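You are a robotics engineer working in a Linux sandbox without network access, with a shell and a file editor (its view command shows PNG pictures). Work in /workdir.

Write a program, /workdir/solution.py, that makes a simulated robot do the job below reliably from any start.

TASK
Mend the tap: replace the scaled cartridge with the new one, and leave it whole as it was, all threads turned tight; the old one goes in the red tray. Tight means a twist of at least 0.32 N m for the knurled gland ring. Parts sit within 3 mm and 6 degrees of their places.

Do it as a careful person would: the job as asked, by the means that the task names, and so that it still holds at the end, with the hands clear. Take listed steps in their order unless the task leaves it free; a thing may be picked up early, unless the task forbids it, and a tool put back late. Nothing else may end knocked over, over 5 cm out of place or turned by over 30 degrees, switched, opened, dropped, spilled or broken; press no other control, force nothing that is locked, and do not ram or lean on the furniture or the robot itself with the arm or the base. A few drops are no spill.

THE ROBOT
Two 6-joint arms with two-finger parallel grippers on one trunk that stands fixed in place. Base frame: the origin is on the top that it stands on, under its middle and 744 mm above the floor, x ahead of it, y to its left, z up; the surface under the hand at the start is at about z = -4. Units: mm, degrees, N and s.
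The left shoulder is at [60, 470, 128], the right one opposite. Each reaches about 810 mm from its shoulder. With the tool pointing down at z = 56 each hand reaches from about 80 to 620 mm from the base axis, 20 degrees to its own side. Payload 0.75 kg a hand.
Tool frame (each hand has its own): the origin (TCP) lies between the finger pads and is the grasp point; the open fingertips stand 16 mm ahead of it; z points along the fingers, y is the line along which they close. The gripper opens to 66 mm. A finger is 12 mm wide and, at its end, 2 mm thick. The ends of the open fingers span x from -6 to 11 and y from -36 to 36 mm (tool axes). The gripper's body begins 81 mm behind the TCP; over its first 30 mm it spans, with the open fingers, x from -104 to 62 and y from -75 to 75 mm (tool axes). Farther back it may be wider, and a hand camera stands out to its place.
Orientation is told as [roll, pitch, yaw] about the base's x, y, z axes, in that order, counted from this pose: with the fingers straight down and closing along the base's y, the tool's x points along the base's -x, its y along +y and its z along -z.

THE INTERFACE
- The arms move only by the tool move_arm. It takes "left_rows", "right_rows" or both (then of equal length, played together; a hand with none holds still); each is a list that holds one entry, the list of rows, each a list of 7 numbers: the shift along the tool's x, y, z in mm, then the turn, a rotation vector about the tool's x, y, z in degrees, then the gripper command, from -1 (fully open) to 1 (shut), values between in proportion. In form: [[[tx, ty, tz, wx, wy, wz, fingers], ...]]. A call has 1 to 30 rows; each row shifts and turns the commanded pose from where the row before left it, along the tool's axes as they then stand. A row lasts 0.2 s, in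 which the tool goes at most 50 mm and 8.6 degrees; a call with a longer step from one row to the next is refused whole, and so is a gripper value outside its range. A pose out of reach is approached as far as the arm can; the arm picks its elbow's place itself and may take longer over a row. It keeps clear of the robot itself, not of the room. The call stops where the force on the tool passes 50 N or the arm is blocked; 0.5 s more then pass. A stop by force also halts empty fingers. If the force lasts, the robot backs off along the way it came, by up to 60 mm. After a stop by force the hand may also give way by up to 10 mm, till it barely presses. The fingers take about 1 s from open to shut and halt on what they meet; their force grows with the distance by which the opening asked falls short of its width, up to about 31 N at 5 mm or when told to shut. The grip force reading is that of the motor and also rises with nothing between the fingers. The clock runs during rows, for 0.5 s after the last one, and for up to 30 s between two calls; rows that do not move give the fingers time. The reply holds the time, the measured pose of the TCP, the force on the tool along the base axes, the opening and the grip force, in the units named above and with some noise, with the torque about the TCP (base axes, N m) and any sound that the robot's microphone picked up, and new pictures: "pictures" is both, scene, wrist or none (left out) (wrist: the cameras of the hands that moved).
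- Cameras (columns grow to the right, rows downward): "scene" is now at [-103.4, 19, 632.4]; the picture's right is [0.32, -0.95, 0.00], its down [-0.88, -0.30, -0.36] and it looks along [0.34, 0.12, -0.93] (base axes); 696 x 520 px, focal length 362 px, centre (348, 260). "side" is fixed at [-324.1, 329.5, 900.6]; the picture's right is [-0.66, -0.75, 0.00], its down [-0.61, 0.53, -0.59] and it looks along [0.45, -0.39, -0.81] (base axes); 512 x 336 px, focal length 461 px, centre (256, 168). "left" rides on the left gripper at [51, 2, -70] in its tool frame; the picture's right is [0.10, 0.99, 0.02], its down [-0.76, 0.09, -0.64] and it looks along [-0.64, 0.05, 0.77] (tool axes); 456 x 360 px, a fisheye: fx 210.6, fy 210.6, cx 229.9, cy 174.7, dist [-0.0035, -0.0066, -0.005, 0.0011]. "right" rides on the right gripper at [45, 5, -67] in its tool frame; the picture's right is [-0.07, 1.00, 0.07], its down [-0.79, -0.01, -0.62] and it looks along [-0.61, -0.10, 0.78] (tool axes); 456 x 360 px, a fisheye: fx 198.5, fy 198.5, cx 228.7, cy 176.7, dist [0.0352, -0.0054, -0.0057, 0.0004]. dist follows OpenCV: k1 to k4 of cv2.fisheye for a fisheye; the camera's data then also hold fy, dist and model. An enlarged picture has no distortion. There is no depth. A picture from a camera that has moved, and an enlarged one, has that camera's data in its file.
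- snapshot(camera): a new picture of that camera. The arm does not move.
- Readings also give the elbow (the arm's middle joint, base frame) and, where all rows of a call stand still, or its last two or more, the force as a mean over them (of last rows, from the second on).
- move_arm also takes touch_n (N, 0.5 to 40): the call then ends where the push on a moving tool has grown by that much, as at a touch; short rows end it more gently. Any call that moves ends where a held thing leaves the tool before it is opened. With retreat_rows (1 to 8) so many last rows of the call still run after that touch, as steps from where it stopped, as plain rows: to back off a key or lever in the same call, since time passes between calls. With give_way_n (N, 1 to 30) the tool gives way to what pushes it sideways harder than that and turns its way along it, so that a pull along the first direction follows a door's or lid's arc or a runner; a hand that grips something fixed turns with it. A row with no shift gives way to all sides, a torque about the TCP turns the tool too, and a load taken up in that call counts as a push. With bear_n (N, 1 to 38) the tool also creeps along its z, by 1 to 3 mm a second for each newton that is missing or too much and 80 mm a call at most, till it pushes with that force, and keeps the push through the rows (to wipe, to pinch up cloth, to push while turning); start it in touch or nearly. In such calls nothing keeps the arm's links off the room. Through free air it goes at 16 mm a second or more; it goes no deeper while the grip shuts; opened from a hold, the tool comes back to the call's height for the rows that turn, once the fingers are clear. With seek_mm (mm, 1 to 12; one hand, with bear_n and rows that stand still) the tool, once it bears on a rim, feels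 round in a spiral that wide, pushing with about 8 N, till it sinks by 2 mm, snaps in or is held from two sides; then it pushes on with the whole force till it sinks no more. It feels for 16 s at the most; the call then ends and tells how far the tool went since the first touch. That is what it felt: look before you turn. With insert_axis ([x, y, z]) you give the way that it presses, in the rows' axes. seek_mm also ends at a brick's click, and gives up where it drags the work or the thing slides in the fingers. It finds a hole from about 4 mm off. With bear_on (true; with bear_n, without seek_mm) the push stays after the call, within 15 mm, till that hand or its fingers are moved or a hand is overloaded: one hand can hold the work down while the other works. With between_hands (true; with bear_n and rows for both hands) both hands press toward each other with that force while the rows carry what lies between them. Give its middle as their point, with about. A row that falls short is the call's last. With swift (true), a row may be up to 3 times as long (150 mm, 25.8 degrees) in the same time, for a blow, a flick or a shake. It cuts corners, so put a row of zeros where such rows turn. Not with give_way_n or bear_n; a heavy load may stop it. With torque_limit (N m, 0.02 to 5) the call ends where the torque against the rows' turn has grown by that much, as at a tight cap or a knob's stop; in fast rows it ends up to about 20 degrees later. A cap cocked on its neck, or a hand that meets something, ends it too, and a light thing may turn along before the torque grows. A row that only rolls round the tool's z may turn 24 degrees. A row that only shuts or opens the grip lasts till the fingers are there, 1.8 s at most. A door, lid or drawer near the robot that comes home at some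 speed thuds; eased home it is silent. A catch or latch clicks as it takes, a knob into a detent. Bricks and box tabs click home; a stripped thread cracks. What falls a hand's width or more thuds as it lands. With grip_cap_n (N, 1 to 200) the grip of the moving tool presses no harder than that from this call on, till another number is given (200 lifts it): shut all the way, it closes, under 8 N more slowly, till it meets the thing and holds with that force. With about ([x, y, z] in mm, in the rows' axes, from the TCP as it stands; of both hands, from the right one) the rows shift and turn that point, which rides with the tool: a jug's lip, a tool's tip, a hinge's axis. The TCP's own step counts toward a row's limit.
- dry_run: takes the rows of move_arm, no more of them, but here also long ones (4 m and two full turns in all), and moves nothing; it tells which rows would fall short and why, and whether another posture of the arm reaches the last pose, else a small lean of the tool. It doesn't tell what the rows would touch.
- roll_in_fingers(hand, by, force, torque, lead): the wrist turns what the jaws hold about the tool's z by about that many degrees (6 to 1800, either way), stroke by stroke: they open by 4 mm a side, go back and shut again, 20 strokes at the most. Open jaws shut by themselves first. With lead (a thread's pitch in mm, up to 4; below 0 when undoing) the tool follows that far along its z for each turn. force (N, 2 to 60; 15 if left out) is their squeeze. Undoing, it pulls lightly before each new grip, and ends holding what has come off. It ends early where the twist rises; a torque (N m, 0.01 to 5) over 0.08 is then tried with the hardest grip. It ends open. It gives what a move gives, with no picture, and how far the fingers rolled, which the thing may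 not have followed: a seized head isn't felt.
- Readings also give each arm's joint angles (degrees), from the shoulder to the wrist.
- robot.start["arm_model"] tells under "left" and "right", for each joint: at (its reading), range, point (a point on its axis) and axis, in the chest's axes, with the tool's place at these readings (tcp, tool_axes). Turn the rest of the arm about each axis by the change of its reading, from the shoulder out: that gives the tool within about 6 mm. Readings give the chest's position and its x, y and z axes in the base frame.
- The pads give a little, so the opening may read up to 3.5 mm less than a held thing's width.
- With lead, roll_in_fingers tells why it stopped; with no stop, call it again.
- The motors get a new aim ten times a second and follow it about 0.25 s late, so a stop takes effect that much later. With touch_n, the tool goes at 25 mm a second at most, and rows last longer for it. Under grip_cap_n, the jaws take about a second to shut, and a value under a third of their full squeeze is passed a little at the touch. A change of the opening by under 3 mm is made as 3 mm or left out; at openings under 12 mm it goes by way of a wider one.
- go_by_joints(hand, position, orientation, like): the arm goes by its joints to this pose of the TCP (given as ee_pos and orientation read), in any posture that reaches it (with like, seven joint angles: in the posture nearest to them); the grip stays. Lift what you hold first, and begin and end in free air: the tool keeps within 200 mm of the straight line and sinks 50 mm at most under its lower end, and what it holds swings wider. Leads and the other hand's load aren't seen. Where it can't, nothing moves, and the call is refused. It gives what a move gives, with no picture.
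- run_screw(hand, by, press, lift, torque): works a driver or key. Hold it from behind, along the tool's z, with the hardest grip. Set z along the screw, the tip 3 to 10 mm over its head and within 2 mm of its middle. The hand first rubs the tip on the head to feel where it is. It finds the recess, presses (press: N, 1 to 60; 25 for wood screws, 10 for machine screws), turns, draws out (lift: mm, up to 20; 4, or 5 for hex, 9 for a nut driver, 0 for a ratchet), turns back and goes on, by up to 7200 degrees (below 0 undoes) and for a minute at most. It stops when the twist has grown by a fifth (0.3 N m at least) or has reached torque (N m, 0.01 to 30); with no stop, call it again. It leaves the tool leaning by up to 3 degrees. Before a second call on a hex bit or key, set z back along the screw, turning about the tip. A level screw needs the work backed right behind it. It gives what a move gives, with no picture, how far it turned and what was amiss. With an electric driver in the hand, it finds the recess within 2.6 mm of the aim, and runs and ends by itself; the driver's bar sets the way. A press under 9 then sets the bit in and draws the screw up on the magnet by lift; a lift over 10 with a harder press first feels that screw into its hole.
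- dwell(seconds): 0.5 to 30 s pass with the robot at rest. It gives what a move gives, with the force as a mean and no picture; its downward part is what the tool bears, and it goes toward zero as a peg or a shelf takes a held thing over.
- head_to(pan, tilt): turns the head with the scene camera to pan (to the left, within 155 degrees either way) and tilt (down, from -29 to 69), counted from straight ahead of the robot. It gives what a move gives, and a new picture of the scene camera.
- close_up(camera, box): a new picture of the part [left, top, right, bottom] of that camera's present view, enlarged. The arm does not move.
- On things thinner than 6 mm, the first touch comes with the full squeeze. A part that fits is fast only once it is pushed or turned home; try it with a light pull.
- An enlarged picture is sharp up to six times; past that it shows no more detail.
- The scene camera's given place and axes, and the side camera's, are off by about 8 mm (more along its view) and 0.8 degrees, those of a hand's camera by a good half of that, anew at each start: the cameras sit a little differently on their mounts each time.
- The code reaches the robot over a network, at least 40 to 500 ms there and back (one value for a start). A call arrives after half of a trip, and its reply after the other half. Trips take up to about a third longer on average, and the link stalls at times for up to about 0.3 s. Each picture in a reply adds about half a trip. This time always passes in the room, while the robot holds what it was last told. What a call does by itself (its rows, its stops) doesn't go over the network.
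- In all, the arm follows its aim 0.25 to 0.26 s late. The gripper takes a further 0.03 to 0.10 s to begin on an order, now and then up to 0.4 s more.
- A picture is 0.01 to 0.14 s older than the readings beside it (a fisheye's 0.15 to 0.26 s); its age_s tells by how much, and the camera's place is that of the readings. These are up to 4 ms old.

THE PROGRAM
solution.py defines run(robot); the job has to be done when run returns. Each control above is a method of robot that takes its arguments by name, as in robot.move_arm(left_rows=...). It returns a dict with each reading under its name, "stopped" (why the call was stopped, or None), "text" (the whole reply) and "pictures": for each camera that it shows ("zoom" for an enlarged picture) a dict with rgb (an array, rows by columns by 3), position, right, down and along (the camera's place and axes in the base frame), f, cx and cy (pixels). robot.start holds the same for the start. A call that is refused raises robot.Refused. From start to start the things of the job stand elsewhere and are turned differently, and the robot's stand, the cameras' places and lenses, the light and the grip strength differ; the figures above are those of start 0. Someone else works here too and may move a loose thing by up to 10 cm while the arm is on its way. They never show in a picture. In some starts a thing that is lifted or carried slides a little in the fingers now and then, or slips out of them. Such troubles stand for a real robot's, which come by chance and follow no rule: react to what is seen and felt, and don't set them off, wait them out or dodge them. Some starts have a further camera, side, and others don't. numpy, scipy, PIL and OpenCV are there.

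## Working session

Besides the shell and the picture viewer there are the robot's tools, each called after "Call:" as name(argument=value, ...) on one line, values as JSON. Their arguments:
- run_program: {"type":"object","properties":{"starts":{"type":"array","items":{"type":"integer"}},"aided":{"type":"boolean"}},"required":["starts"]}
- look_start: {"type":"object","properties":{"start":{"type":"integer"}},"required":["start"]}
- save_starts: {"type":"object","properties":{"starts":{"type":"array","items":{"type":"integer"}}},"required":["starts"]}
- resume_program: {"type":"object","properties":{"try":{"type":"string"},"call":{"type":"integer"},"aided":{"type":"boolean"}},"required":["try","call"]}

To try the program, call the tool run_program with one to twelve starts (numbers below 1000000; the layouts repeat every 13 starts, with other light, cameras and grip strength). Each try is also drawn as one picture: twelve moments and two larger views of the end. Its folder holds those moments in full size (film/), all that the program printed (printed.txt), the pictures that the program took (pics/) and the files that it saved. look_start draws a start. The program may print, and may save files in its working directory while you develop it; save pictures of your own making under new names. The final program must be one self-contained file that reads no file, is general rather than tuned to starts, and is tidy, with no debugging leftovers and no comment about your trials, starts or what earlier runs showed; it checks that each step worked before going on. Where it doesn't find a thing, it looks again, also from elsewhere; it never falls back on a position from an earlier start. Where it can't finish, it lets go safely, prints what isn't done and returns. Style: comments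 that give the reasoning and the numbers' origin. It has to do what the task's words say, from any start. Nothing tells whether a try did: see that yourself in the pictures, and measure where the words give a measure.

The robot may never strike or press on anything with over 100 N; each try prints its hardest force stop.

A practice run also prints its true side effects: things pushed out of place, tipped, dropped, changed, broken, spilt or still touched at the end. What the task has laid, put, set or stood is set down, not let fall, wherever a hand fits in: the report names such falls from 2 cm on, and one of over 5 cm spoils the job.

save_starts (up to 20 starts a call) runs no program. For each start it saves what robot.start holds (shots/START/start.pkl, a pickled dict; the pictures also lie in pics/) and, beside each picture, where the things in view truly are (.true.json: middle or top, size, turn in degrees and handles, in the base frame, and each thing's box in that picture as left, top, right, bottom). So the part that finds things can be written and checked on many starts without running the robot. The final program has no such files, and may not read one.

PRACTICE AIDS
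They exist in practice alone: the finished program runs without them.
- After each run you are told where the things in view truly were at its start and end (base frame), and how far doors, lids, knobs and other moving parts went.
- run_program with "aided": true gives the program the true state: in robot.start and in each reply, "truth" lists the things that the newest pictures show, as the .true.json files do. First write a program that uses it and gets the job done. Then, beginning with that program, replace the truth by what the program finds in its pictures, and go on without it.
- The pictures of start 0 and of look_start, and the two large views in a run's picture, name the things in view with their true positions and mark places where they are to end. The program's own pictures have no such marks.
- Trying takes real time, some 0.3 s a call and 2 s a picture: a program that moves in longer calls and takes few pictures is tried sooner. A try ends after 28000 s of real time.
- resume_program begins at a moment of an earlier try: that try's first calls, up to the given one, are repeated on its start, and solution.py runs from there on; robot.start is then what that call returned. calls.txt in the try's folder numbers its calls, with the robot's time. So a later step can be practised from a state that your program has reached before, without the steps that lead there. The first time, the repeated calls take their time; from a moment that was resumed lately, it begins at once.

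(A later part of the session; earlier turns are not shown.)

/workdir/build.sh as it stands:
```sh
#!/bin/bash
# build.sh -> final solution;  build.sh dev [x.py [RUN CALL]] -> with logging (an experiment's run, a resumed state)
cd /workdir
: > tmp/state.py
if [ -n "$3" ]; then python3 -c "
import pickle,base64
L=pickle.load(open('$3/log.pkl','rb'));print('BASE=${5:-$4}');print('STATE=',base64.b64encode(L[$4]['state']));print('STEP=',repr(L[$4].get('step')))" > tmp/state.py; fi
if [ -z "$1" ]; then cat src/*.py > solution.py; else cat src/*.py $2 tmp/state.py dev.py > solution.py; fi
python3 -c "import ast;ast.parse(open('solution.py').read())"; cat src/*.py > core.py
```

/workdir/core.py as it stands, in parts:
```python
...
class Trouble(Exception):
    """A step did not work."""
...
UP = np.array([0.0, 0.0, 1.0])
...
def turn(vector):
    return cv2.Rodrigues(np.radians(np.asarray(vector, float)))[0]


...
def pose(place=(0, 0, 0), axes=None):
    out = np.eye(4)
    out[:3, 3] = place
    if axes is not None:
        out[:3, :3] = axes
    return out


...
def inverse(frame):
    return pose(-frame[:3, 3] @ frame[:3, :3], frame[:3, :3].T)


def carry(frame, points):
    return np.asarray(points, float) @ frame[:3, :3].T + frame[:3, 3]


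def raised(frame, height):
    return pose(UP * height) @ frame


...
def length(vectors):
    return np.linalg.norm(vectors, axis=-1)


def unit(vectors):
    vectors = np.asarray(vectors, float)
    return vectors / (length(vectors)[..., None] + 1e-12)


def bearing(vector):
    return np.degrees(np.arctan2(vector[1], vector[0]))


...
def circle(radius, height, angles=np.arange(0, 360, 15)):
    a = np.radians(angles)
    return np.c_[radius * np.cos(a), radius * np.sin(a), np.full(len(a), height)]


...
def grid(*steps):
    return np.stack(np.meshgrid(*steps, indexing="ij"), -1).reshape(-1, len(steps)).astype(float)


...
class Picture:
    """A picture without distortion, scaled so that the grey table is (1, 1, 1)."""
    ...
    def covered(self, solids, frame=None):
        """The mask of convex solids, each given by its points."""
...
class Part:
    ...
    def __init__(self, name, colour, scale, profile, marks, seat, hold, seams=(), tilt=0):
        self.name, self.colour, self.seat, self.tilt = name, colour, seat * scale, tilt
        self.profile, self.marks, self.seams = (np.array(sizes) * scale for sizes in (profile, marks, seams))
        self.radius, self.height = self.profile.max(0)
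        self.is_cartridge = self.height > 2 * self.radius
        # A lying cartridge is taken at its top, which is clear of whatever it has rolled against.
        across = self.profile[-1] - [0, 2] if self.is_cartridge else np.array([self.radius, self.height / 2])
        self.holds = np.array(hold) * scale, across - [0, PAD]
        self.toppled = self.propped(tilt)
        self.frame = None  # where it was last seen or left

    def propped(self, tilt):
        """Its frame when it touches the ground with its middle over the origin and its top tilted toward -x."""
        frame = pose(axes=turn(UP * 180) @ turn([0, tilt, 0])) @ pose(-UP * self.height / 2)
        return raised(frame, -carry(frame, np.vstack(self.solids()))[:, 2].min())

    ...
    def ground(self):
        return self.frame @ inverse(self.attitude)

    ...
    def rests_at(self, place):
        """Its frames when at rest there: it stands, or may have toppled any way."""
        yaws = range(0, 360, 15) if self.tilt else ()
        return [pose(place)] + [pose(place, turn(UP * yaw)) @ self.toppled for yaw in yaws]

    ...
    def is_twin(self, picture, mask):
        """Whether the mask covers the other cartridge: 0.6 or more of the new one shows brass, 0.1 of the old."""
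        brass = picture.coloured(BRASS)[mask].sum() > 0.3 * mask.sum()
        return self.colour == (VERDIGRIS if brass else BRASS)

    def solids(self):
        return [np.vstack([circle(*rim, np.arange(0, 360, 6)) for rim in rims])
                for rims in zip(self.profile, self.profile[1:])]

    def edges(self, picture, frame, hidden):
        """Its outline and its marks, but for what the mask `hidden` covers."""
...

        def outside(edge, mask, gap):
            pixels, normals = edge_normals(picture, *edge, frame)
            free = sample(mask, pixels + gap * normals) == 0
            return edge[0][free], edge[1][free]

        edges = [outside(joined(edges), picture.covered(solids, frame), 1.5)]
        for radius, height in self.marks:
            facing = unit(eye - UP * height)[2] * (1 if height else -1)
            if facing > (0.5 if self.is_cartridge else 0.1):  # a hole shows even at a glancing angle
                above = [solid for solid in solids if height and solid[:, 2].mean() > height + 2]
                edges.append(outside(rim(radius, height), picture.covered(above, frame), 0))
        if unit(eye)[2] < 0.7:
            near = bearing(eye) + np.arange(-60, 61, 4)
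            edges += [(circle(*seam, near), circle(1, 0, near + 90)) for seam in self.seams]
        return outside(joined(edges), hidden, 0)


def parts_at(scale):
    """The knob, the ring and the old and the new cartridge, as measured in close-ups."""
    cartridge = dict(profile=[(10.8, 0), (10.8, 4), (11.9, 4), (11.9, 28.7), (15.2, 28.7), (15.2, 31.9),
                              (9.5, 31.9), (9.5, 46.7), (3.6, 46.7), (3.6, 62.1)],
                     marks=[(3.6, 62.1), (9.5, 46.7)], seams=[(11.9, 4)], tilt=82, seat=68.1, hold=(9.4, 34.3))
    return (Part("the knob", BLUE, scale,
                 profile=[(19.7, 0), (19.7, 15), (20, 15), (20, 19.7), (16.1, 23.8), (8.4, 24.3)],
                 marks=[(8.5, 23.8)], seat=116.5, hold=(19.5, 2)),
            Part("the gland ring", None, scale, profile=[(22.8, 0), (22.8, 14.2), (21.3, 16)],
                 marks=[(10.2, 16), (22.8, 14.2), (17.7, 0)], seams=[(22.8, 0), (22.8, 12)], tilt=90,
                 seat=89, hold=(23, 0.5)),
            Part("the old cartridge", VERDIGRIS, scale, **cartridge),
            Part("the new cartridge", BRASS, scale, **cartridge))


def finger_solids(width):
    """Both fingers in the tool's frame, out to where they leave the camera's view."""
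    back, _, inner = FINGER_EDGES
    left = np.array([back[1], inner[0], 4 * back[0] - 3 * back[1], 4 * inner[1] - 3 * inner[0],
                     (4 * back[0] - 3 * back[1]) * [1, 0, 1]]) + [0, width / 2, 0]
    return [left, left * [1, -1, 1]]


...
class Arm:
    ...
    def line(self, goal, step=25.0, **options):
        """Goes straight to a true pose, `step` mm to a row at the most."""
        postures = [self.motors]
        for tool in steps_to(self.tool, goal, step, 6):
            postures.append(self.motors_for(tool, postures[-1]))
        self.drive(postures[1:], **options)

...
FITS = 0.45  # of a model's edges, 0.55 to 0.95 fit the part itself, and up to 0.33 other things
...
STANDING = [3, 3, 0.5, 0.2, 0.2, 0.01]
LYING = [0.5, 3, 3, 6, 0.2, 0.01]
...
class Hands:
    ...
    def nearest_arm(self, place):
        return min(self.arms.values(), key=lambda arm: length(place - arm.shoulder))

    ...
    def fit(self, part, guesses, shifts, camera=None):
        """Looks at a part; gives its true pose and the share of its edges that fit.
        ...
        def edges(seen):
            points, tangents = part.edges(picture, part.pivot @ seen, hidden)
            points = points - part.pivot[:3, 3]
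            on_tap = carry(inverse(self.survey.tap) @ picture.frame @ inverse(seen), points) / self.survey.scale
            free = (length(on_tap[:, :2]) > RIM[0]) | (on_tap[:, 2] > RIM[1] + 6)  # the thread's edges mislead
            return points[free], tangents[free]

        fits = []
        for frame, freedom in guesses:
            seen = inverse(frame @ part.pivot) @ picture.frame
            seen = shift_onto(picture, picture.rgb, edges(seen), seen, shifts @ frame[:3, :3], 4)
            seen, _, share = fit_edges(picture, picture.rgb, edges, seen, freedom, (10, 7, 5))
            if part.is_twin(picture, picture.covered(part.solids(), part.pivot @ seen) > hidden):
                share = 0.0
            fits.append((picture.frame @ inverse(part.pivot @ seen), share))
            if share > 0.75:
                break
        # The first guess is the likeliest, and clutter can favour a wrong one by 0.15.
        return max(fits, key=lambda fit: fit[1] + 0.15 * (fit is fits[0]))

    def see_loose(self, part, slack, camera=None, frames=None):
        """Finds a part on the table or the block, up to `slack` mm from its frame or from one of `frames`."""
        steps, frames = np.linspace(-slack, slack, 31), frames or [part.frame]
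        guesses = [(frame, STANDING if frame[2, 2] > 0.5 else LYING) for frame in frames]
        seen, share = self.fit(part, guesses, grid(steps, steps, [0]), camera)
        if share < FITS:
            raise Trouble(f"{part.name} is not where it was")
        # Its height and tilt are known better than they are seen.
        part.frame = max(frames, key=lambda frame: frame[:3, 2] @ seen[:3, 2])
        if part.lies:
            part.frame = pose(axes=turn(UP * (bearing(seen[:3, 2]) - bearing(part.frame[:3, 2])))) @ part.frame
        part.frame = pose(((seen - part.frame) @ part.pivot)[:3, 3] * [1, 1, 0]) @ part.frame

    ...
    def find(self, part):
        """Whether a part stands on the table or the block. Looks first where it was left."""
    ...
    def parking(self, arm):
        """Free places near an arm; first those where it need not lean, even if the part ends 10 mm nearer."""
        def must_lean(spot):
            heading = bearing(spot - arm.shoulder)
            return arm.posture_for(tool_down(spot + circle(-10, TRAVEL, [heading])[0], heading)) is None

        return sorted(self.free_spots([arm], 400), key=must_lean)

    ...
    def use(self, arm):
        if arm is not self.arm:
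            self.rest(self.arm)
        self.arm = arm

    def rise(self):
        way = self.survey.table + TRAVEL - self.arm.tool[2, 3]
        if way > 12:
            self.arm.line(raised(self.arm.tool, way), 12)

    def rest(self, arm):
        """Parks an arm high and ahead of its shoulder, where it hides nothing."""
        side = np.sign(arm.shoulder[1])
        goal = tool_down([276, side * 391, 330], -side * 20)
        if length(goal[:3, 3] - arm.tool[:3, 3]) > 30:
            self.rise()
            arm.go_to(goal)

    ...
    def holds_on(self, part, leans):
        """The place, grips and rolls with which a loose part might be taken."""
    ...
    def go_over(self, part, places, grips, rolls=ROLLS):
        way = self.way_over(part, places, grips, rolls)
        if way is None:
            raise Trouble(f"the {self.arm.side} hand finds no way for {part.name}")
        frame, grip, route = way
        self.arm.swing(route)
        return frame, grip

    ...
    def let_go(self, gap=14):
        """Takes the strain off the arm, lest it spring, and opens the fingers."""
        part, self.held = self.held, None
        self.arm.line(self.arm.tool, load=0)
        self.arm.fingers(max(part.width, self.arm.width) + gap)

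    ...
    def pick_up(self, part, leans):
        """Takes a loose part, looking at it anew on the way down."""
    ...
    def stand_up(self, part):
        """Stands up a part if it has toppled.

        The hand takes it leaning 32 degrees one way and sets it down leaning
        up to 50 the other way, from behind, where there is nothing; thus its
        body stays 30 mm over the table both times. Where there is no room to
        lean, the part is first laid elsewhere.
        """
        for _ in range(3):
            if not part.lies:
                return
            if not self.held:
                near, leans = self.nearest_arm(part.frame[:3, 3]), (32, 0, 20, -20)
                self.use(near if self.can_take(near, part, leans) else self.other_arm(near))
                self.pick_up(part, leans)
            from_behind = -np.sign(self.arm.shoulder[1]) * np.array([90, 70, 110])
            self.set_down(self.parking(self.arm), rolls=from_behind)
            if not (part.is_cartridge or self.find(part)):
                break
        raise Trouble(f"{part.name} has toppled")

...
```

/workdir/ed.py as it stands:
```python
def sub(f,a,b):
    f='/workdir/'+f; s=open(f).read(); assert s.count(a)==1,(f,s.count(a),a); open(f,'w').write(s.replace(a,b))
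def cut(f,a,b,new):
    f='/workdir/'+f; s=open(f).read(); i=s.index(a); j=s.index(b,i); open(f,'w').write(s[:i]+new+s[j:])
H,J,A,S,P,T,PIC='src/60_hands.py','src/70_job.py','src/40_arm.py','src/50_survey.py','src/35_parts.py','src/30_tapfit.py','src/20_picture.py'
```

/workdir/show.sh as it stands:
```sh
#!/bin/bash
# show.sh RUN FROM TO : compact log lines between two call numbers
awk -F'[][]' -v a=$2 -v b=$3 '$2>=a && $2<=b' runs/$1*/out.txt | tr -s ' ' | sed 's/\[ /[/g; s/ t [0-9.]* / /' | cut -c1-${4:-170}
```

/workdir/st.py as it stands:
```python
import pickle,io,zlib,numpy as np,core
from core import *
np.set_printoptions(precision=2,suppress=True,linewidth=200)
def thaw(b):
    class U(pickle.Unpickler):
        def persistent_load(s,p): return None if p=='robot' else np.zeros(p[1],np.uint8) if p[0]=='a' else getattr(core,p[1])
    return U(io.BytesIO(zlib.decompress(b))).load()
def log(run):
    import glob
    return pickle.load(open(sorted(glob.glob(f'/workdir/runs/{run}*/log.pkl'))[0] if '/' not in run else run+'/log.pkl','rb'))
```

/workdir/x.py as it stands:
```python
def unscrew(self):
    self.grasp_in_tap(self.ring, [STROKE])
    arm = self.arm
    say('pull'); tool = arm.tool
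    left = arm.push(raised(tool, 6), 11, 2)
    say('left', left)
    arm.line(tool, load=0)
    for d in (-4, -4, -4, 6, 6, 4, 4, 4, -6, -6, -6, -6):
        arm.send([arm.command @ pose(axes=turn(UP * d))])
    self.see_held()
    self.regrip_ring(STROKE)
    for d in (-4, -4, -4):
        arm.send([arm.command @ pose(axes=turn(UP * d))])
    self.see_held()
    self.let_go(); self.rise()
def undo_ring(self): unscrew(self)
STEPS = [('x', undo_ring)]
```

View /workdir/tmp/a.png

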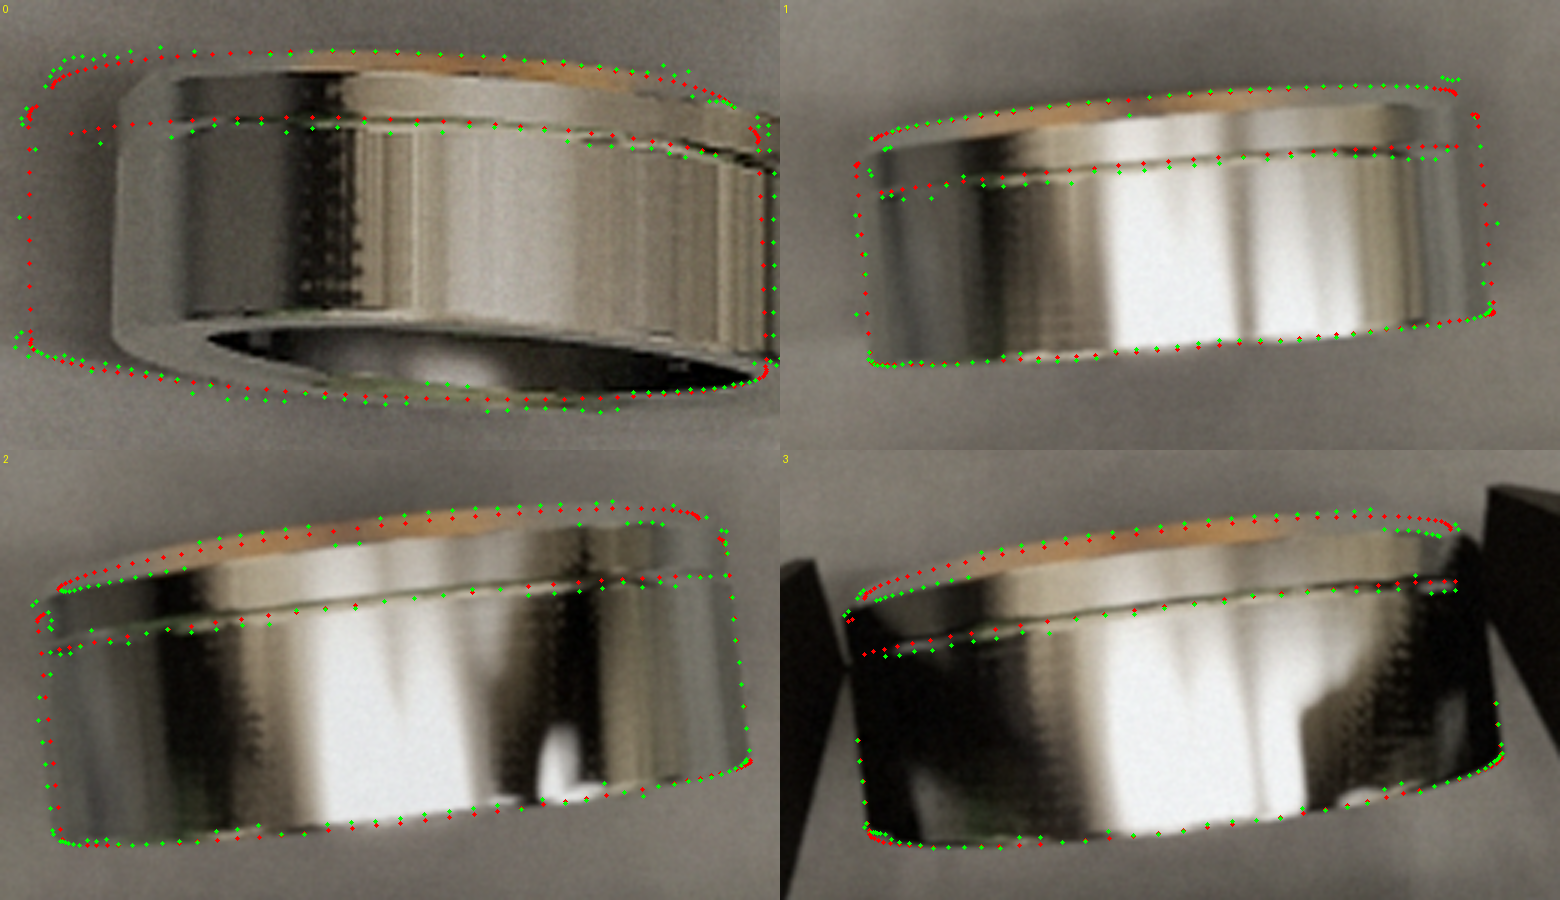

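```bash
cd /workdir && cat > /tmp/e.py <<'EOF'
import sys; sys.path.insert(0,'/workdir')
from ed import *
sub(P,'''            facing = unit(eye - UP * height)[2] * (1 if height else -1)
            if facing > (0.5 if self.is_cartridge else 0.1):  # a hole shows even at a glancing angle
                above = [solid for solid in solids if height and solid[:, 2].mean() > height + 2]
''','''            if unit(eye - UP * height)[2] > (0.5 if self.is_cartridge else 0.15):
                above = [solid for solid in solids if solid[:, 2].mean() > height + 2]
''')
sub(P,'''        if unit(eye)[2] < 0.7:
            near = bearing(eye) + np.arange(-60, 61, 4)
            edges += [(circle(*seam, near), circle(1, 0, near + 90)) for seam in self.seams]
''','''        for radius, height in self.seams if unit(eye)[2] < 0.7 else ():
            near = bearing(eye) + np.arange(-60, 61, 48 / radius)
            edges.append((circle(radius, height, near), circle(1, 0, near + 90)))
''')
sub(P,'marks=[(10.2, 16), (22.8, 14.2), (17.7, 0)], seams=[(22.8, 0), (22.8, 12)], tilt=90','marks=[(10.2, 16), (22.8, 14.2)], seams=[(22.8, 0), (22.8, 11.4), (22.8, 14.4)], tilt=90')
EOF
python3 /tmp/e.py; cat src/*.py > core.py; cat > x9.py <<'EOF'
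from st import *
import sys,json
from PIL import Image
from multiprocessing import Pool
LL={r:log(r) for r in ('062_start144','043_start144')}; job=thaw(LL['062_start144'][300]['state'])
def one(a):
    r,i=a; e=LL[r][i]; pic=Picture(e['r']['pictures']['zoom'],e['frame']); cam=e['k']['camera']
    ring=parts_at(job.survey.scale)[1]; job.survey.close_up=lambda *a:pic
    m=cv2.dilate(pic.covered([carry(e['tools'][cam],s) for s in finger_solids(e['widths'][cam])]),np.ones((13,13),np.uint8)) if cam!='scene' else np.zeros(pic.value.shape,np.uint8)
    job.hand_in=lambda p:m
    steps=np.linspace(-15,15,31)
    g=e['see'][1]; place=np.array([*carry(g,UP*8)[:2],job.survey.table])
    F=[job.fit(ring,[(f,STANDING if f[2,2]>.5 else LYING)],grid(steps,steps,[0]),cam) for f in ring.rests_at(place)]
    def vis(f):
        c=pic.covered([carry(f,s) for s in ring.solids()]); return (c>m).sum()/max(c.sum(),1), (pic.value[c>m].std() if (c>m).any() else 0)
    good=lambda f:abs(bearing(f[:3,2])+5)<20 and length(carry(f,UP*8)[:2]-[-29,-120])<9
    right=max([(s,*vis(f)) for f,s in F[1:] if good(f)]+[(0,0,0)]); wrong=max([(s,*vis(f)) for f,s in F[1:] if not good(f)])
    return f'{r[:3]}:{i}{cam[0]} off {length(place[:2]-[-29,-120]):4.0f} st {F[0][1]:.2f} ok {np.array(right)} wrong {np.array(wrong)}'
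cases=[(r,i) for r,L in LL.items() for i,e in enumerate(L) if 'see' in e and 'ring' in e['see'][0] and 178<i<(320 if r[1]=='6' else 230) and e['see'][4]==STANDING]
with Pool(8) as p: print('\n'.join(p.map(one,cases)))
EOF
nproc; time python3 x9.py
```

```text
2
062:183s off    9 st 0.14 ok [0.48 1.   0.31] wrong [0.36 1.   0.32]
062:184s off  306 st 0.11 ok [0 0 0] wrong [0.26 1.   0.07]
062:188r off  111 st 0.15 ok [0 0 0] wrong [0.23 1.   0.3 ]
062:189r off   31 st 0.20 ok [0.22 0.69 0.26] wrong [0.33 0.32 0.22]
062:190r off  333 st 0.00 ok [0 0 0] wrong [0.   0.02 0.01]
062:191r off  171 st 0.15 ok [0 0 0] wrong [0.28 1.   0.15]
062:192r off  243 st 0.19 ok [0 0 0] wrong [0.27 1.   0.47]
062:198l off   99 st 0.32 ok [0 0 0] wrong [0.32 1.   0.33]
062:199l off  174 st 0.14 ok [0 0 0] wrong [0.27 0.77 0.21]
062:200l off  125 st 0.00 ok [0 0 0] wrong [0. 0. 0.]
062:201l off   61 st 0.00 ok [0 0 0] wrong [0. 0. 0.]
062:202l off  343 st 0.13 ok [0 0 0] wrong [0.19 1.   0.25]
062:203l off  219 st 0.00 ok [0 0 0] wrong [0.66 0.16 0.38]
062:223s off   10 st 0.13 ok [0.43 1.   0.32] wrong [0.29 1.   0.32]
062:224s off  309 st 0.08 ok [0 0 0] wrong [0.18 1.   0.1 ]
062:225s off  409 st 0.18 ok [0 0 0] wrong [0.29 1.   0.17]
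062:229r off  112 st 0.14 ok [0 0 0] wrong [0.23 1.   0.3 ]
062:230r off   33 st 0.14 ok [0 0 0] wrong [0.32 0.21 0.18]
062:231r off  340 st 0.00 ok [0 0 0] wrong [0.47 0.15 0.06]
062:232r off  242 st 0.16 ok [0 0 0] wrong [0.25 1.   0.43]
062:233r off  355 st 0.00 ok [0 0 0] wrong [0. 0. 0.]
062:239l off   98 st 0.30 ok [0 0 0] wrong [0.34 1.   0.33]
062:240l off  169 st 0.00 ok [0 0 0] wrong [0. 0. 0.]
062:241l off   68 st 0.00 ok [0 0 0] wrong [0. 0. 0.]
062:242l off   75 st 0.00 ok [0 0 0] wrong [0. 0. 0.]
062:243l off  342 st 0.12 ok [0 0 0] wrong [0.19 1.   0.24]
062:244l off  409 st 0.07 ok [0 0 0] wrong [0.17 1.   0.33]
062:266s off   10 st 0.13 ok [0.45 1.   0.32] wrong [0.37 1.   0.32]
062:267s off  305 st 0.07 ok [0 0 0] wrong [0.28 1.   0.07]
062:268s off  444 st 0.13 ok [0 0 0] wrong [0.2  1.   0.18]
062:272r off  112 st 0.15 ok [0 0 0] wrong [0.25 1.   0.29]
062:273r off   32 st 0.12 ok [0 0 0] wrong [0.36 0.07 0.23]
062:274r off  242 st 0.23 ok [0 0 0] wrong [0.28 1.   0.47]
062:280l off   98 st 0.28 ok [0 0 0] wrong [0.31 1.   0.33]
062:281l off  170 st 0.13 ok [0 0 0] wrong [0.27 0.84 0.23]
062:282l off  134 st 0.00 ok [0 0 0] wrong [0. 0. 0.]
062:283l off   79 st 0.00 ok [0 0 0] wrong [0. 0. 0.]
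062:284l off  171 st 0.00 ok [0 0 0] wrong [0. 0. 0.]
062:285l off  342 st 0.12 ok [0 0 0] wrong [0.21 1.   0.23]
062:306s off   10 st 0.12 ok [0.42 1.   0.32] wrong [0.35 1.   0.32]
062:313r off    2 st 0.11 ok [0.72 1.   0.57] wrong [0.45 1.   0.57]
062:315r off    2 st 0.14 ok [0.74 1.   0.62] wrong [0.31 1.   0.62]
062:319r off    1 st 0.08 ok [0.58 0.96 0.75] wrong [0.41 0.72 0.8 ]
043:182s off   10 st 0.11 ok [0.48 1.   0.32] wrong [0.31 1.   0.33]
043:183s off  308 st 0.09 ok [0 0 0] wrong [0.21 1.   0.07]
043:184s off  443 st 0.13 ok [0 0 0] wrong [0.27 1.   0.2 ]
043:187r off  111 st 0.14 ok [0 0 0] wrong [0.22 1.   0.29]
043:188r off   30 st 0.10 ok [0.23 0.64 0.25] wrong [0.36 0.14 0.18]
043:189r off  243 st 0.20 ok [0 0 0] wrong [0.26 1.   0.48]
043:193l off   98 st 0.28 ok [0 0 0] wrong [0.29 0.99 0.46]
043:194l off  168 st 0.14 ok [0 0 0] wrong [0.24 0.74 0.22]
043:195l off  126 st 0.00 ok [0 0 0] wrong [0. 0. 0.]
043:196l off   62 st 0.00 ok [0 0 0] wrong [0. 0. 0.]
043:197l off   68 st 0.00 ok [0 0 0] wrong [0. 0. 0.]
043:198l off  176 st 0.00 ok [0 0 0] wrong [0. 0. 0.]
043:217s off   10 st 0.12 ok [0.43 1.   0.32] wrong [0.26 1.   0.33]
043:218s off  306 st 0.07 ok [0 0 0] wrong [0.16 1.   0.11]
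043:221r off  111 st 0.12 ok [0 0 0] wrong [0.23 1.   0.2 ]
043:222r off   31 st 0.15 ok [0.21 0.64 0.25] wrong [0.31 0.19 0.21]
043:223r off  243 st 0.18 ok [0 0 0] wrong [0.26 1.   0.47]
043:224r off  359 st 0.00 ok [0 0 0] wrong [0.   0.01 0.01]
043:228l off   68 st 0.23 ok [0 0 0] wrong [0.32 0.51 0.29]
043:229l off  112 st 0.27 ok [0 0 0] wrong [0.3  0.98 0.3 ]
real	0m34.008s
user	1m2.968s
sys	0m3.274s
```

```bash
cd /workdir && cat > /tmp/e.py <<'EOF'
import sys; sys.path.insert(0,'/workdir')
from ed import *
sub(H,'''            if part.is_twin(picture, picture.covered(part.solids(), part.pivot @ seen) > hidden):
''','''            shape = picture.covered(part.solids(), part.pivot @ seen)
            if (shape > hidden).sum() < shape.sum() / 3 or part.is_twin(picture, shape > hidden):
''')
sub(H,'''        if share < FITS:
            raise Trouble(f"{part.name} is not where it was")
''','''        on_edge = seen[2, 2] < 0.5 and not part.is_cartridge  # the ring's outline then mirrors the table
        if share < FITS - 0.07 * on_edge:
            raise Trouble(f"{part.name} is not where it was")
''')
sub(H,'''                self.pick_up(part, leans)
            from_behind''','''                if not part.is_cartridge:  # from afar, the ring's top is easily taken for its foot
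                    self.go_over(part, *self.holds_on(part, leans))
                    self.see_loose(part, 12, frames=part.rests_at(part.ground[:3, 3]))
                self.pick_up(part, leans)
            from_behind''')
EOF
python3 /tmp/e.py; cat > xs.py <<'EOF'

STEPS = STEPS[:3]
EOF
./build.sh dev xs.py runs/043_start144 178
```

```text
(no output)
```

Call:
resume_program(try="043_start144", call=178, aided=true)

```text
start 144: the program ran to its end; ended at 349 s after 49 calls; force stops 0; side effects: none; picture: runs/063_start144/film.png
truly, at the start (base frame, mm): new cartridge middle [67.0, -342.0, 23.0], turned -125.0 degrees; knurled gland ring middle [107.0, -121.0, 89.0], turned -99.0 degrees; blue tap knob middle [107.0, -121.0, 121.0], turned -99.0 degrees; red tray top [142.0, 188.0, -4.0], turned -80.0 degrees; leaflet middle [336.0, -167.0, 132.0], turned -92.0 degrees
truly, at the end (base frame, mm): new cartridge middle [67.0, -342.0, 23.0], turned -125.0 degrees; knurled gland ring middle [115.0, -271.0, 0.0], turned -99.0 degrees; blue tap knob middle [26.0, -235.0, 4.0], turned -63.0 degrees; scaled cartridge middle [107.0, -121.0, 92.0], turned -99.0 degrees; red tray top [142.0, 188.0, -4.0], turned -80.0 degrees; leaflet middle [339.0, -167.0, 132.0], turned -91.0 degrees; red tray middle [142.0, 188.0, 7.0], turned -80.0 degrees
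The tap is mended.
```

```bash
cd /workdir && ./show.sh 063_start144 178 300 200
```

```text
[178] ===== undo_ring
[180] r [276.3 -394. 335.6] [0.9 -1.2 20. ] F [2.9 2.4 -2.9] Tz -0.06 w 59.5 0.0
[183] SEE loose ring share 0.43 moved [-0.81 -8.15 -0.21] [3.13 -0.26] centre [-26.7 -119.8 18.4] tilt 89.7 ([-31.0, -120.0, 15.0], 90)
[186] r [-25.4 -120.2 184.1] [-0.8 0.3 177. ] F [-1.1 5. 7.6] Tz -0.06 w 59.5 0.1
[187] SEE loose ring share 0.7 moved [-0.08 -0.17 -0.64] [4.65 -0.04] centre [-27.3 -120.6 17.6] tilt 90.0 ([-31.0, -120.0, 15.0], 90)
[188] r [-25.2 -120. 184.2] [-0.9 0.3 177.1] F [1.8 -1.1 0. ] Tz 0.04 w 65.6 0.0
[190] r [-22.7 -121.7 181.2] [-0.5 -31.9 175.8] F [1.8 13.3 1.5] Tz 0.16 w 65.6 0.0
[191] r [-23.6 -120.2 104.4] [-0.9 -32. 176.2] F [1. 3.1 8.3] Tz 0.25 w 65.6 0.0
[192] SEE loose ring share 0.78 moved [0.92 -0.12 -0.82] [0.12 0.09] centre [-28.2 -120.6 16.6] tilt 90.1 ([-31.0, -120.0, 15.0], 90)
[193] r [-24.8 -119.5 56.3] [-0.7 -31.8 175.6] F [1.7 3.5 6.1] Tz 0.24 w 65.6 0.1
[194] SEE loose ring share 0.8 moved [1.43 -0.21 0.03] [-0.03 -0.03] centre [-28.1 -120.8 16.1] tilt 90.0 ([-31.0, -120.0, 15.0], 90)
[195] r [-25.4 -119.4 55.2] [-0.6 -32. 175.7] F [-0.4 0.1 4.9] Tz -0.04 w 53.6 0.1
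[196] r [-25.4 -120.2 29.8] [-0.4 -32. 175.8] F [-0.6 3.7 6.3] Tz 0.27 w 53.6 0.0
[197] r [-24.8 -120.1 22.8] [-0.4 -32. 175.6] F [0.9 4. 6.9] Tz 0.27 w 53.6 0.0
[198] SEE loose ring share 0.83 moved [1.35 -0.35 -0. ] [-0.4 -0.04] centre [-28.2 -121.1 16.2] tilt 90.0 ([-31.0, -120.0, 15.0], 90)
[199] r [-25.2 -119.9 22.8] [-0.4 -32.2 175.3] F [0.3 0. 6.2] Tz 0.04 w 45.0 33.4
[200] r [-24.8 -121.3 31.4] [0.3 -32.1 175.1] F [-0.8 -2.6 -10.5] Tz -0.28 w 45.0 32.9
[201] SEE held ring share 0.68 moved [1.49 -0.15 -0.31] [0. -0.] centre [-28. -121.2 24.6] tilt 90.1 ([-30.0, -121.0, 23.0], 90)
[202] r [-23.6 -122.5 178.6] [0.7 -32. 174.6] F [-1.4 -0.3 -9.8] Tz -0.23 w 45.0 32.8
[204] r [275.7 -392.7 333.2] [0.8 -0.8 20.1] F [7.2 2.9 7.9] Tz 0.0 w 45.0 33.8
[205] r [275.8 -393.1 333.2] [0.8 -0.8 20. ] F [6.5 3.3 7.2] Tz -0.01 w 45.0 32.8
[208] r [130.8 -269.9 178.9] [-0.2 30.9 1.6] F [-1.7 -3.7 0. ] Tz 0.04 w 44.5 31.6
[210] r [131.2 -266.4 39.3] [0.2 30.2 2.4] F [3. 1.8 6.4] Tz 0.16 w 44.5 31.5
[211] SEE held ring share 0.84 moved [-0.79 -0.05 -0.56] [0.36 -3.85] centre [128.2 -266.3 33.4] tilt 24.0 ([125.0, -266.0, 33.0], 25)
[212] r [128.2 -267.3 24.9] [0.4 26.3 2.5] F [8.3 9.3 -4.9] Tz 0.05 w 44.5 30.9
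[213] r [128. -268.5 22.9] [0.4 26. 2.3] F [4.9 5.2 1.4] Tz 0.23 w 44.5 31.4
[214] r [127.7 -267.9 21.5] [0.3 26.2 2.1] F [-4.4 -7.6 1.9] Tz 0.09 w 44.5 31.1
[215] r [128.3 -267.1 20.2] [0.7 26. 2.5] F [0.5 0.7 4.9] Tz 0.18 w 44.5 31.2
[216] r [128.3 -267.1 20.1] [0.7 26. 2.5] F [-0.9 0.3 4.8] Tz 0.0 w 44.5 31.2
[217] r [129.7 -268.5 17.6] [0.1 25.6 2.7] F [1.7 -0.4 5.1] Tz 0.07 w 44.5 31.5
[218] r [127.6 -267.2 16.6] [0.5 26. 2.4] F [2.9 3.1 5.6] Tz 0.12 w 44.5 30.9
[219] r [127.7 -267.2 16.5] [0.6 26. 2.5] F [-3.2 -3.2 8.8] Tz 0.01 w 44.5 31.4
[220] r [128.1 -267.2 16.2] [0.7 25.9 2.6] F [-1.5 -2.6 10.9] Tz 0.03 w 44.5 31.1
[221] r [128. -267.3 16.2] [0.6 26. 2.5] F [6.5 3.7 -3.5] Tz 0.08 w 44.5 31.2
[222] r [128. -267.1 16.2] [0.6 25.9 2.5] F [1.8 0.6 0.2] Tz 0.05 w 59.4 0.0
[223] r [128.2 -268.3 181.1] [0.5 25.9 2.2] F [-1.7 1.3 -9.3] Tz -0.19 w 59.4 0.0
[225] r [277. -391. 329.] [0.8 0.1 19.7] F [-0.6 0.9 -10.5] Tz -0.04 w 59.4 0.0
[227] SEE loose ring share 0.7 moved [-5.33 -1.95 0.62] [0.34 0.43] centre [120.7 -270. 3.4] tilt 0.5 ([115.0, -271.0, 0.0], 0)
[227] TRUTH scaled:[107, -121, 92] y-99 t0 blue:[26, -235, 4] y-63 t0 knurled:[115, -271, 0] y-99 t0 new:[67, -342, 23] y-125 t0
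[227] ===== withdraw
[227] TRUTH scaled:[107, -121, 92] y-99 t0 blue:[26, -235, 4] y-63 t0 knurled:[115, -271, 0] y-99 t0 new:[67, -342, 23] y-125 t0
[227] survey [109.92 -121.47 -5.16] 99.56 [-7.84 6.62 20.02 -0.06 0.01 -0.58] [-3.93 2.16 4.85 0.38 -0.09 0.12] [0.18 0.1 -0.42 1. 0.72 3.36] [-2.18 4.09 14.02 -0.07 0.06 0.01] [0.77 0.25 -0.33 -1.63 
[227] cpu 6.15
```

```bash
cd /workdir && cat > /tmp/e.py <<'EOF'
import sys; sys.path.insert(0,'/workdir')
from ed import *
sub(P,'self.toppled = self.propped(tilt)','self.toppled = pose(axes=turn(UP * 180)) @ self.propped(tilt)')
sub(P,'its top tilted toward -x."""\n        frame = pose(axes=turn(UP * 180) @ turn([0, tilt, 0]))','its top tilted toward x."""\n        frame = pose(axes=turn([0, tilt, 0]))')
EOF
python3 /tmp/e.py; cat > xs.py <<'EOF'

def bin_old(job):
    ring = job.ring
    job.find(ring); job.use(job.nearest_arm(ring.frame[:3, 3])); job.pick_up(ring, (-30, -20, -10))
    arm = job.arm; slant = np.degrees(np.arccos(-job.grip[2, 2]))
    att = raised(ring.propped(90), 25)
    grips = [job.grip @ pose(axes=turn(UP * a)) @ inverse(att) for a in (0, 180)]
    grips = [g for g in grips if g[2, 2] < 0]
    ground, grip = job.go_over(ring, job.parking(arm), grips, -np.sign(arm.shoulder[1]) * np.array([60, 110, 90]))
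    arm.line(ground @ inverse(grip), 12); job.let_go(); job.rise(); ring.frame = None
    job.rest(arm)
STEPS = [('stage', bin_old), STEPS[2]]
DEVTRIES = 2
EOF
for r in 221 223 224 225 226 227; do echo $r $(grep "===== bin_old" runs/058_start$r/out.txt | head -1); done; i=$(grep "===== bin_old" runs/058_start221/out.txt | head -1 | tr -d '[]' | cut -d' ' -f1); ./build.sh dev xs.py runs/058_start221 $i
```

```text
221 [175] ===== bin_old
223 [169] ===== bin_old
224 [169] ===== bin_old
225 [159] ===== bin_old
226 [156] ===== bin_old
227 [167] ===== bin_old
```

```bash
cd /workdir && sed -i "s/^STEPS = .*/STEPS = STEPS[:3] + [('stage', bin_old), STEPS[2]] * 2/" xs.py && ./build.sh dev xs.py
```

```text
(no output)
```

Call:
run_program(starts=[223,224,225,226,227,228], aided=true)

```text
start 223: the program ran to its end; ended at 471 s after 270 calls; force stops 0; side effects: none; picture: runs/064_start223/film.png
truly, at the start (base frame, mm): new cartridge middle [158.0, -313.0, 22.0], turned -94.0 degrees; knurled gland ring middle [137.0, -90.0, 88.0], turned 109.0 degrees; blue tap knob middle [137.0, -90.0, 119.0], turned -81.0 degrees; scaled cartridge middle [137.0, -90.0, 90.0], turned -81.0 degrees; red tray top [48.0, 228.0, -6.0], turned -111.0 degrees; leaflet middle [358.0, -244.0, 125.0], turned -69.0 degrees
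truly, at the end (base frame, mm): new cartridge middle [158.0, -313.0, 22.0], turned -94.0 degrees; knurled gland ring middle [55.0, -270.0, -2.0], turned 12.0 degrees; blue tap knob middle [100.0, -221.0, 2.0], turned -79.0 degrees; scaled cartridge middle [138.0, -89.0, 91.0], turned -81.0 degrees; red tray top [48.0, 228.0, -6.0], turned -111.0 degrees; leaflet middle [358.0, -244.0, 125.0], turned -69.0 degrees; red tray middle [48.0, 228.0, 5.0], turned -111.0 degrees
227 undo_ring Trouble: the fingers missed the gland ring
264 undo_ring Trouble: the fingers missed the gland ring
Not done: take the gland ring off; stage; take the gland ring off

start 224: the program ran to its end; ended at 428 s after 273 calls; force stops 0; side effects: none; picture: runs/064_start224/film.png
truly, at the start (base frame, mm): new cartridge middle [49.0, -226.0, 31.0], turned -108.0 degrees; knurled gland ring middle [119.0, -40.0, 99.0], turned -63.0 degrees; blue tap knob middle [119.0, -40.0, 130.0], turned -97.0 degrees; red tray top [80.0, 187.0, 4.0], turned -81.0 degrees; leaflet middle [324.0, -73.0, 126.0], turned -104.0 degrees
truly, at the end (base frame, mm): new cartridge middle [49.0, -226.0, 31.0], turned -108.0 degrees; knurled gland ring middle [-58.0, -261.0, 8.0], turned 62.0 degrees; blue tap knob middle [-7.0, -149.0, 12.0], turned -78.0 degrees; scaled cartridge middle [119.0, -39.0, 101.0], turned -97.0 degrees; red tray top [80.0, 187.0, 4.0], turned -81.0 degrees; leaflet middle [324.0, -73.0, 126.0], turned -104.0 degrees; red tray middle [80.0, 187.0, 15.0], turned -81.0 degrees
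The tap is mended.

start 225: the program ran to its end; ended at 461 s after 283 calls; force stops 0; side effects: none; picture: runs/064_start225/film.png
truly, at the start (base frame, mm): new cartridge middle [5.0, -339.0, 23.0], turned -99.0 degrees; knurled gland ring middle [114.0, -108.0, 90.0], turned -91.0 degrees; blue tap knob middle [114.0, -108.0, 122.0], turned -91.0 degrees; red tray top [110.0, 204.0, -5.0], turned -86.0 degrees; leaflet middle [342.0, -169.0, 121.0], turned -84.0 degrees
truly, at the end (base frame, mm): new cartridge middle [5.0, -339.0, 23.0], turned -99.0 degrees; knurled gland ring middle [-17.0, -175.0, -1.0], turned 6.0 degrees; blue tap knob middle [53.0, -233.0, 3.0], turned -50.0 degrees; scaled cartridge middle [114.0, -108.0, 93.0], turned -91.0 degrees; red tray top [110.0, 204.0, -5.0], turned -86.0 degrees; leaflet middle [342.0, -169.0, 121.0], turned -84.0 degrees; red tray middle [110.0, 204.0, 6.0], turned -86.0 degrees
260 bin_old Trouble: the right hand has landed on something
280 bin_old Trouble: the right hand has landed on something
Not done: stage; take the gland ring off

start 226: the program ran to its end; ended at 345 s after 211 calls; force stops 1, the hardest at 76 N; side effects: cw gland is still touched; picture: runs/064_start226/film.png
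truly, at the start (base frame, mm): new cartridge middle [36.0, -243.0, 24.0], turned -102.0 degrees; knurled gland ring middle [121.0, -21.0, 90.0], turned -5.0 degrees; blue tap knob middle [121.0, -21.0, 122.0], turned -99.0 degrees; red tray top [176.0, 265.0, -4.0], turned -109.0 degrees; leaflet middle [328.0, -225.0, 120.0], turned -85.0 degrees; red tray middle [176.0, 265.0, 7.0], turned -109.0 degrees
truly, at the end (base frame, mm): new cartridge middle [36.0, -243.0, 24.0], turned -102.0 degrees; knurled gland ring middle [273.0, -389.0, 319.0], turned -176.0 degrees; blue tap knob middle [100.0, -158.0, 5.0], turned -43.0 degrees; scaled cartridge middle [121.0, -20.0, 93.0], turned -98.0 degrees; red tray top [176.0, 265.0, -4.0], turned -109.0 degrees; red tray middle [176.0, 265.0, 7.0], turned -109.0 degrees; leaflet middle [328.0, -225.0, 120.0], turned -85.0 degrees
192 bin_old Trouble: stopped in row 8 (right hand): the force on the tool passed its limit at 76 N (the readings are from after the stop); the commanded pose is now the measured one
TypeError: 'NoneType' object is not subscriptable ['[193] ===== bin_old']

start 227: the program ran to its end; ended at 390 s after 235 calls; force stops 1, the hardest at 50 N; side effects: none; picture: runs/064_start227/film.png
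truly, at the start (base frame, mm): new cartridge middle [140.0, -357.0, 21.0], turned -61.0 degrees; knurled gland ring middle [116.0, -125.0, 87.0], turned -90.0 degrees; blue tap knob middle [116.0, -125.0, 118.0], turned -90.0 degrees; scaled cartridge middle [116.0, -125.0, 89.0], turned -90.0 degrees; red tray top [92.0, 191.0, -5.0], turned -84.0 degrees; leaflet middle [369.0, -219.0, 133.0], turned -107.0 degrees
truly, at the end (base frame, mm): new cartridge middle [140.0, -357.0, 21.0], turned -61.0 degrees; knurled gland ring middle [-4.0, -174.0, -2.0], turned 180.0 degrees; blue tap knob middle [48.0, -249.0, 3.0], turned -47.0 degrees; scaled cartridge middle [116.0, -125.0, 89.0], turned -90.0 degrees; red tray top [92.0, 191.0, -5.0], turned -84.0 degrees; leaflet middle [384.0, -221.0, 133.0], turned -105.0 degrees; red tray middle [92.0, 191.0, 6.0], turned -84.0 degrees
180 bin_old Trouble: the gland ring is not where it was
211 bin_old Trouble: stopped in row 9 (right hand): the force on the tool passed its limit at 50 N (the readings are from after the stop); the commanded pose is now the measured one
Not done: stage; take the gland ring off; stage; take the gland ring off

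start 228: the program ran to its end; ended at 353 s after 229 calls; force stops 0; side effects: none; picture: runs/064_start228/film.png
truly, at the start (base frame, mm): new cartridge middle [145.0, -345.0, 28.0], turned -105.0 degrees; knurled gland ring middle [130.0, -104.0, 96.0], turned -88.0 degrees; blue tap knob middle [130.0, -104.0, 129.0], turned -88.0 degrees; red tray top [188.0, 110.0, -1.0], turned -100.0 degrees; leaflet middle [363.0, -194.0, 123.0], turned -70.0 degrees
truly, at the end (base frame, mm): new cartridge middle [145.0, -345.0, 28.0], turned -105.0 degrees; knurled gland ring middle [183.0, -259.0, 4.0], turned -102.0 degrees; blue tap knob middle [70.0, -233.0, 9.0], turned -39.0 degrees; scaled cartridge middle [130.0, -104.0, 99.0], turned -88.0 degrees; red tray top [188.0, 110.0, -1.0], turned -100.0 degrees; leaflet middle [363.0, -194.0, 123.0], turned -70.0 degrees; red tray middle [188.0, 110.0, 10.0], turned -100.0 degrees
The tap is mended.
```

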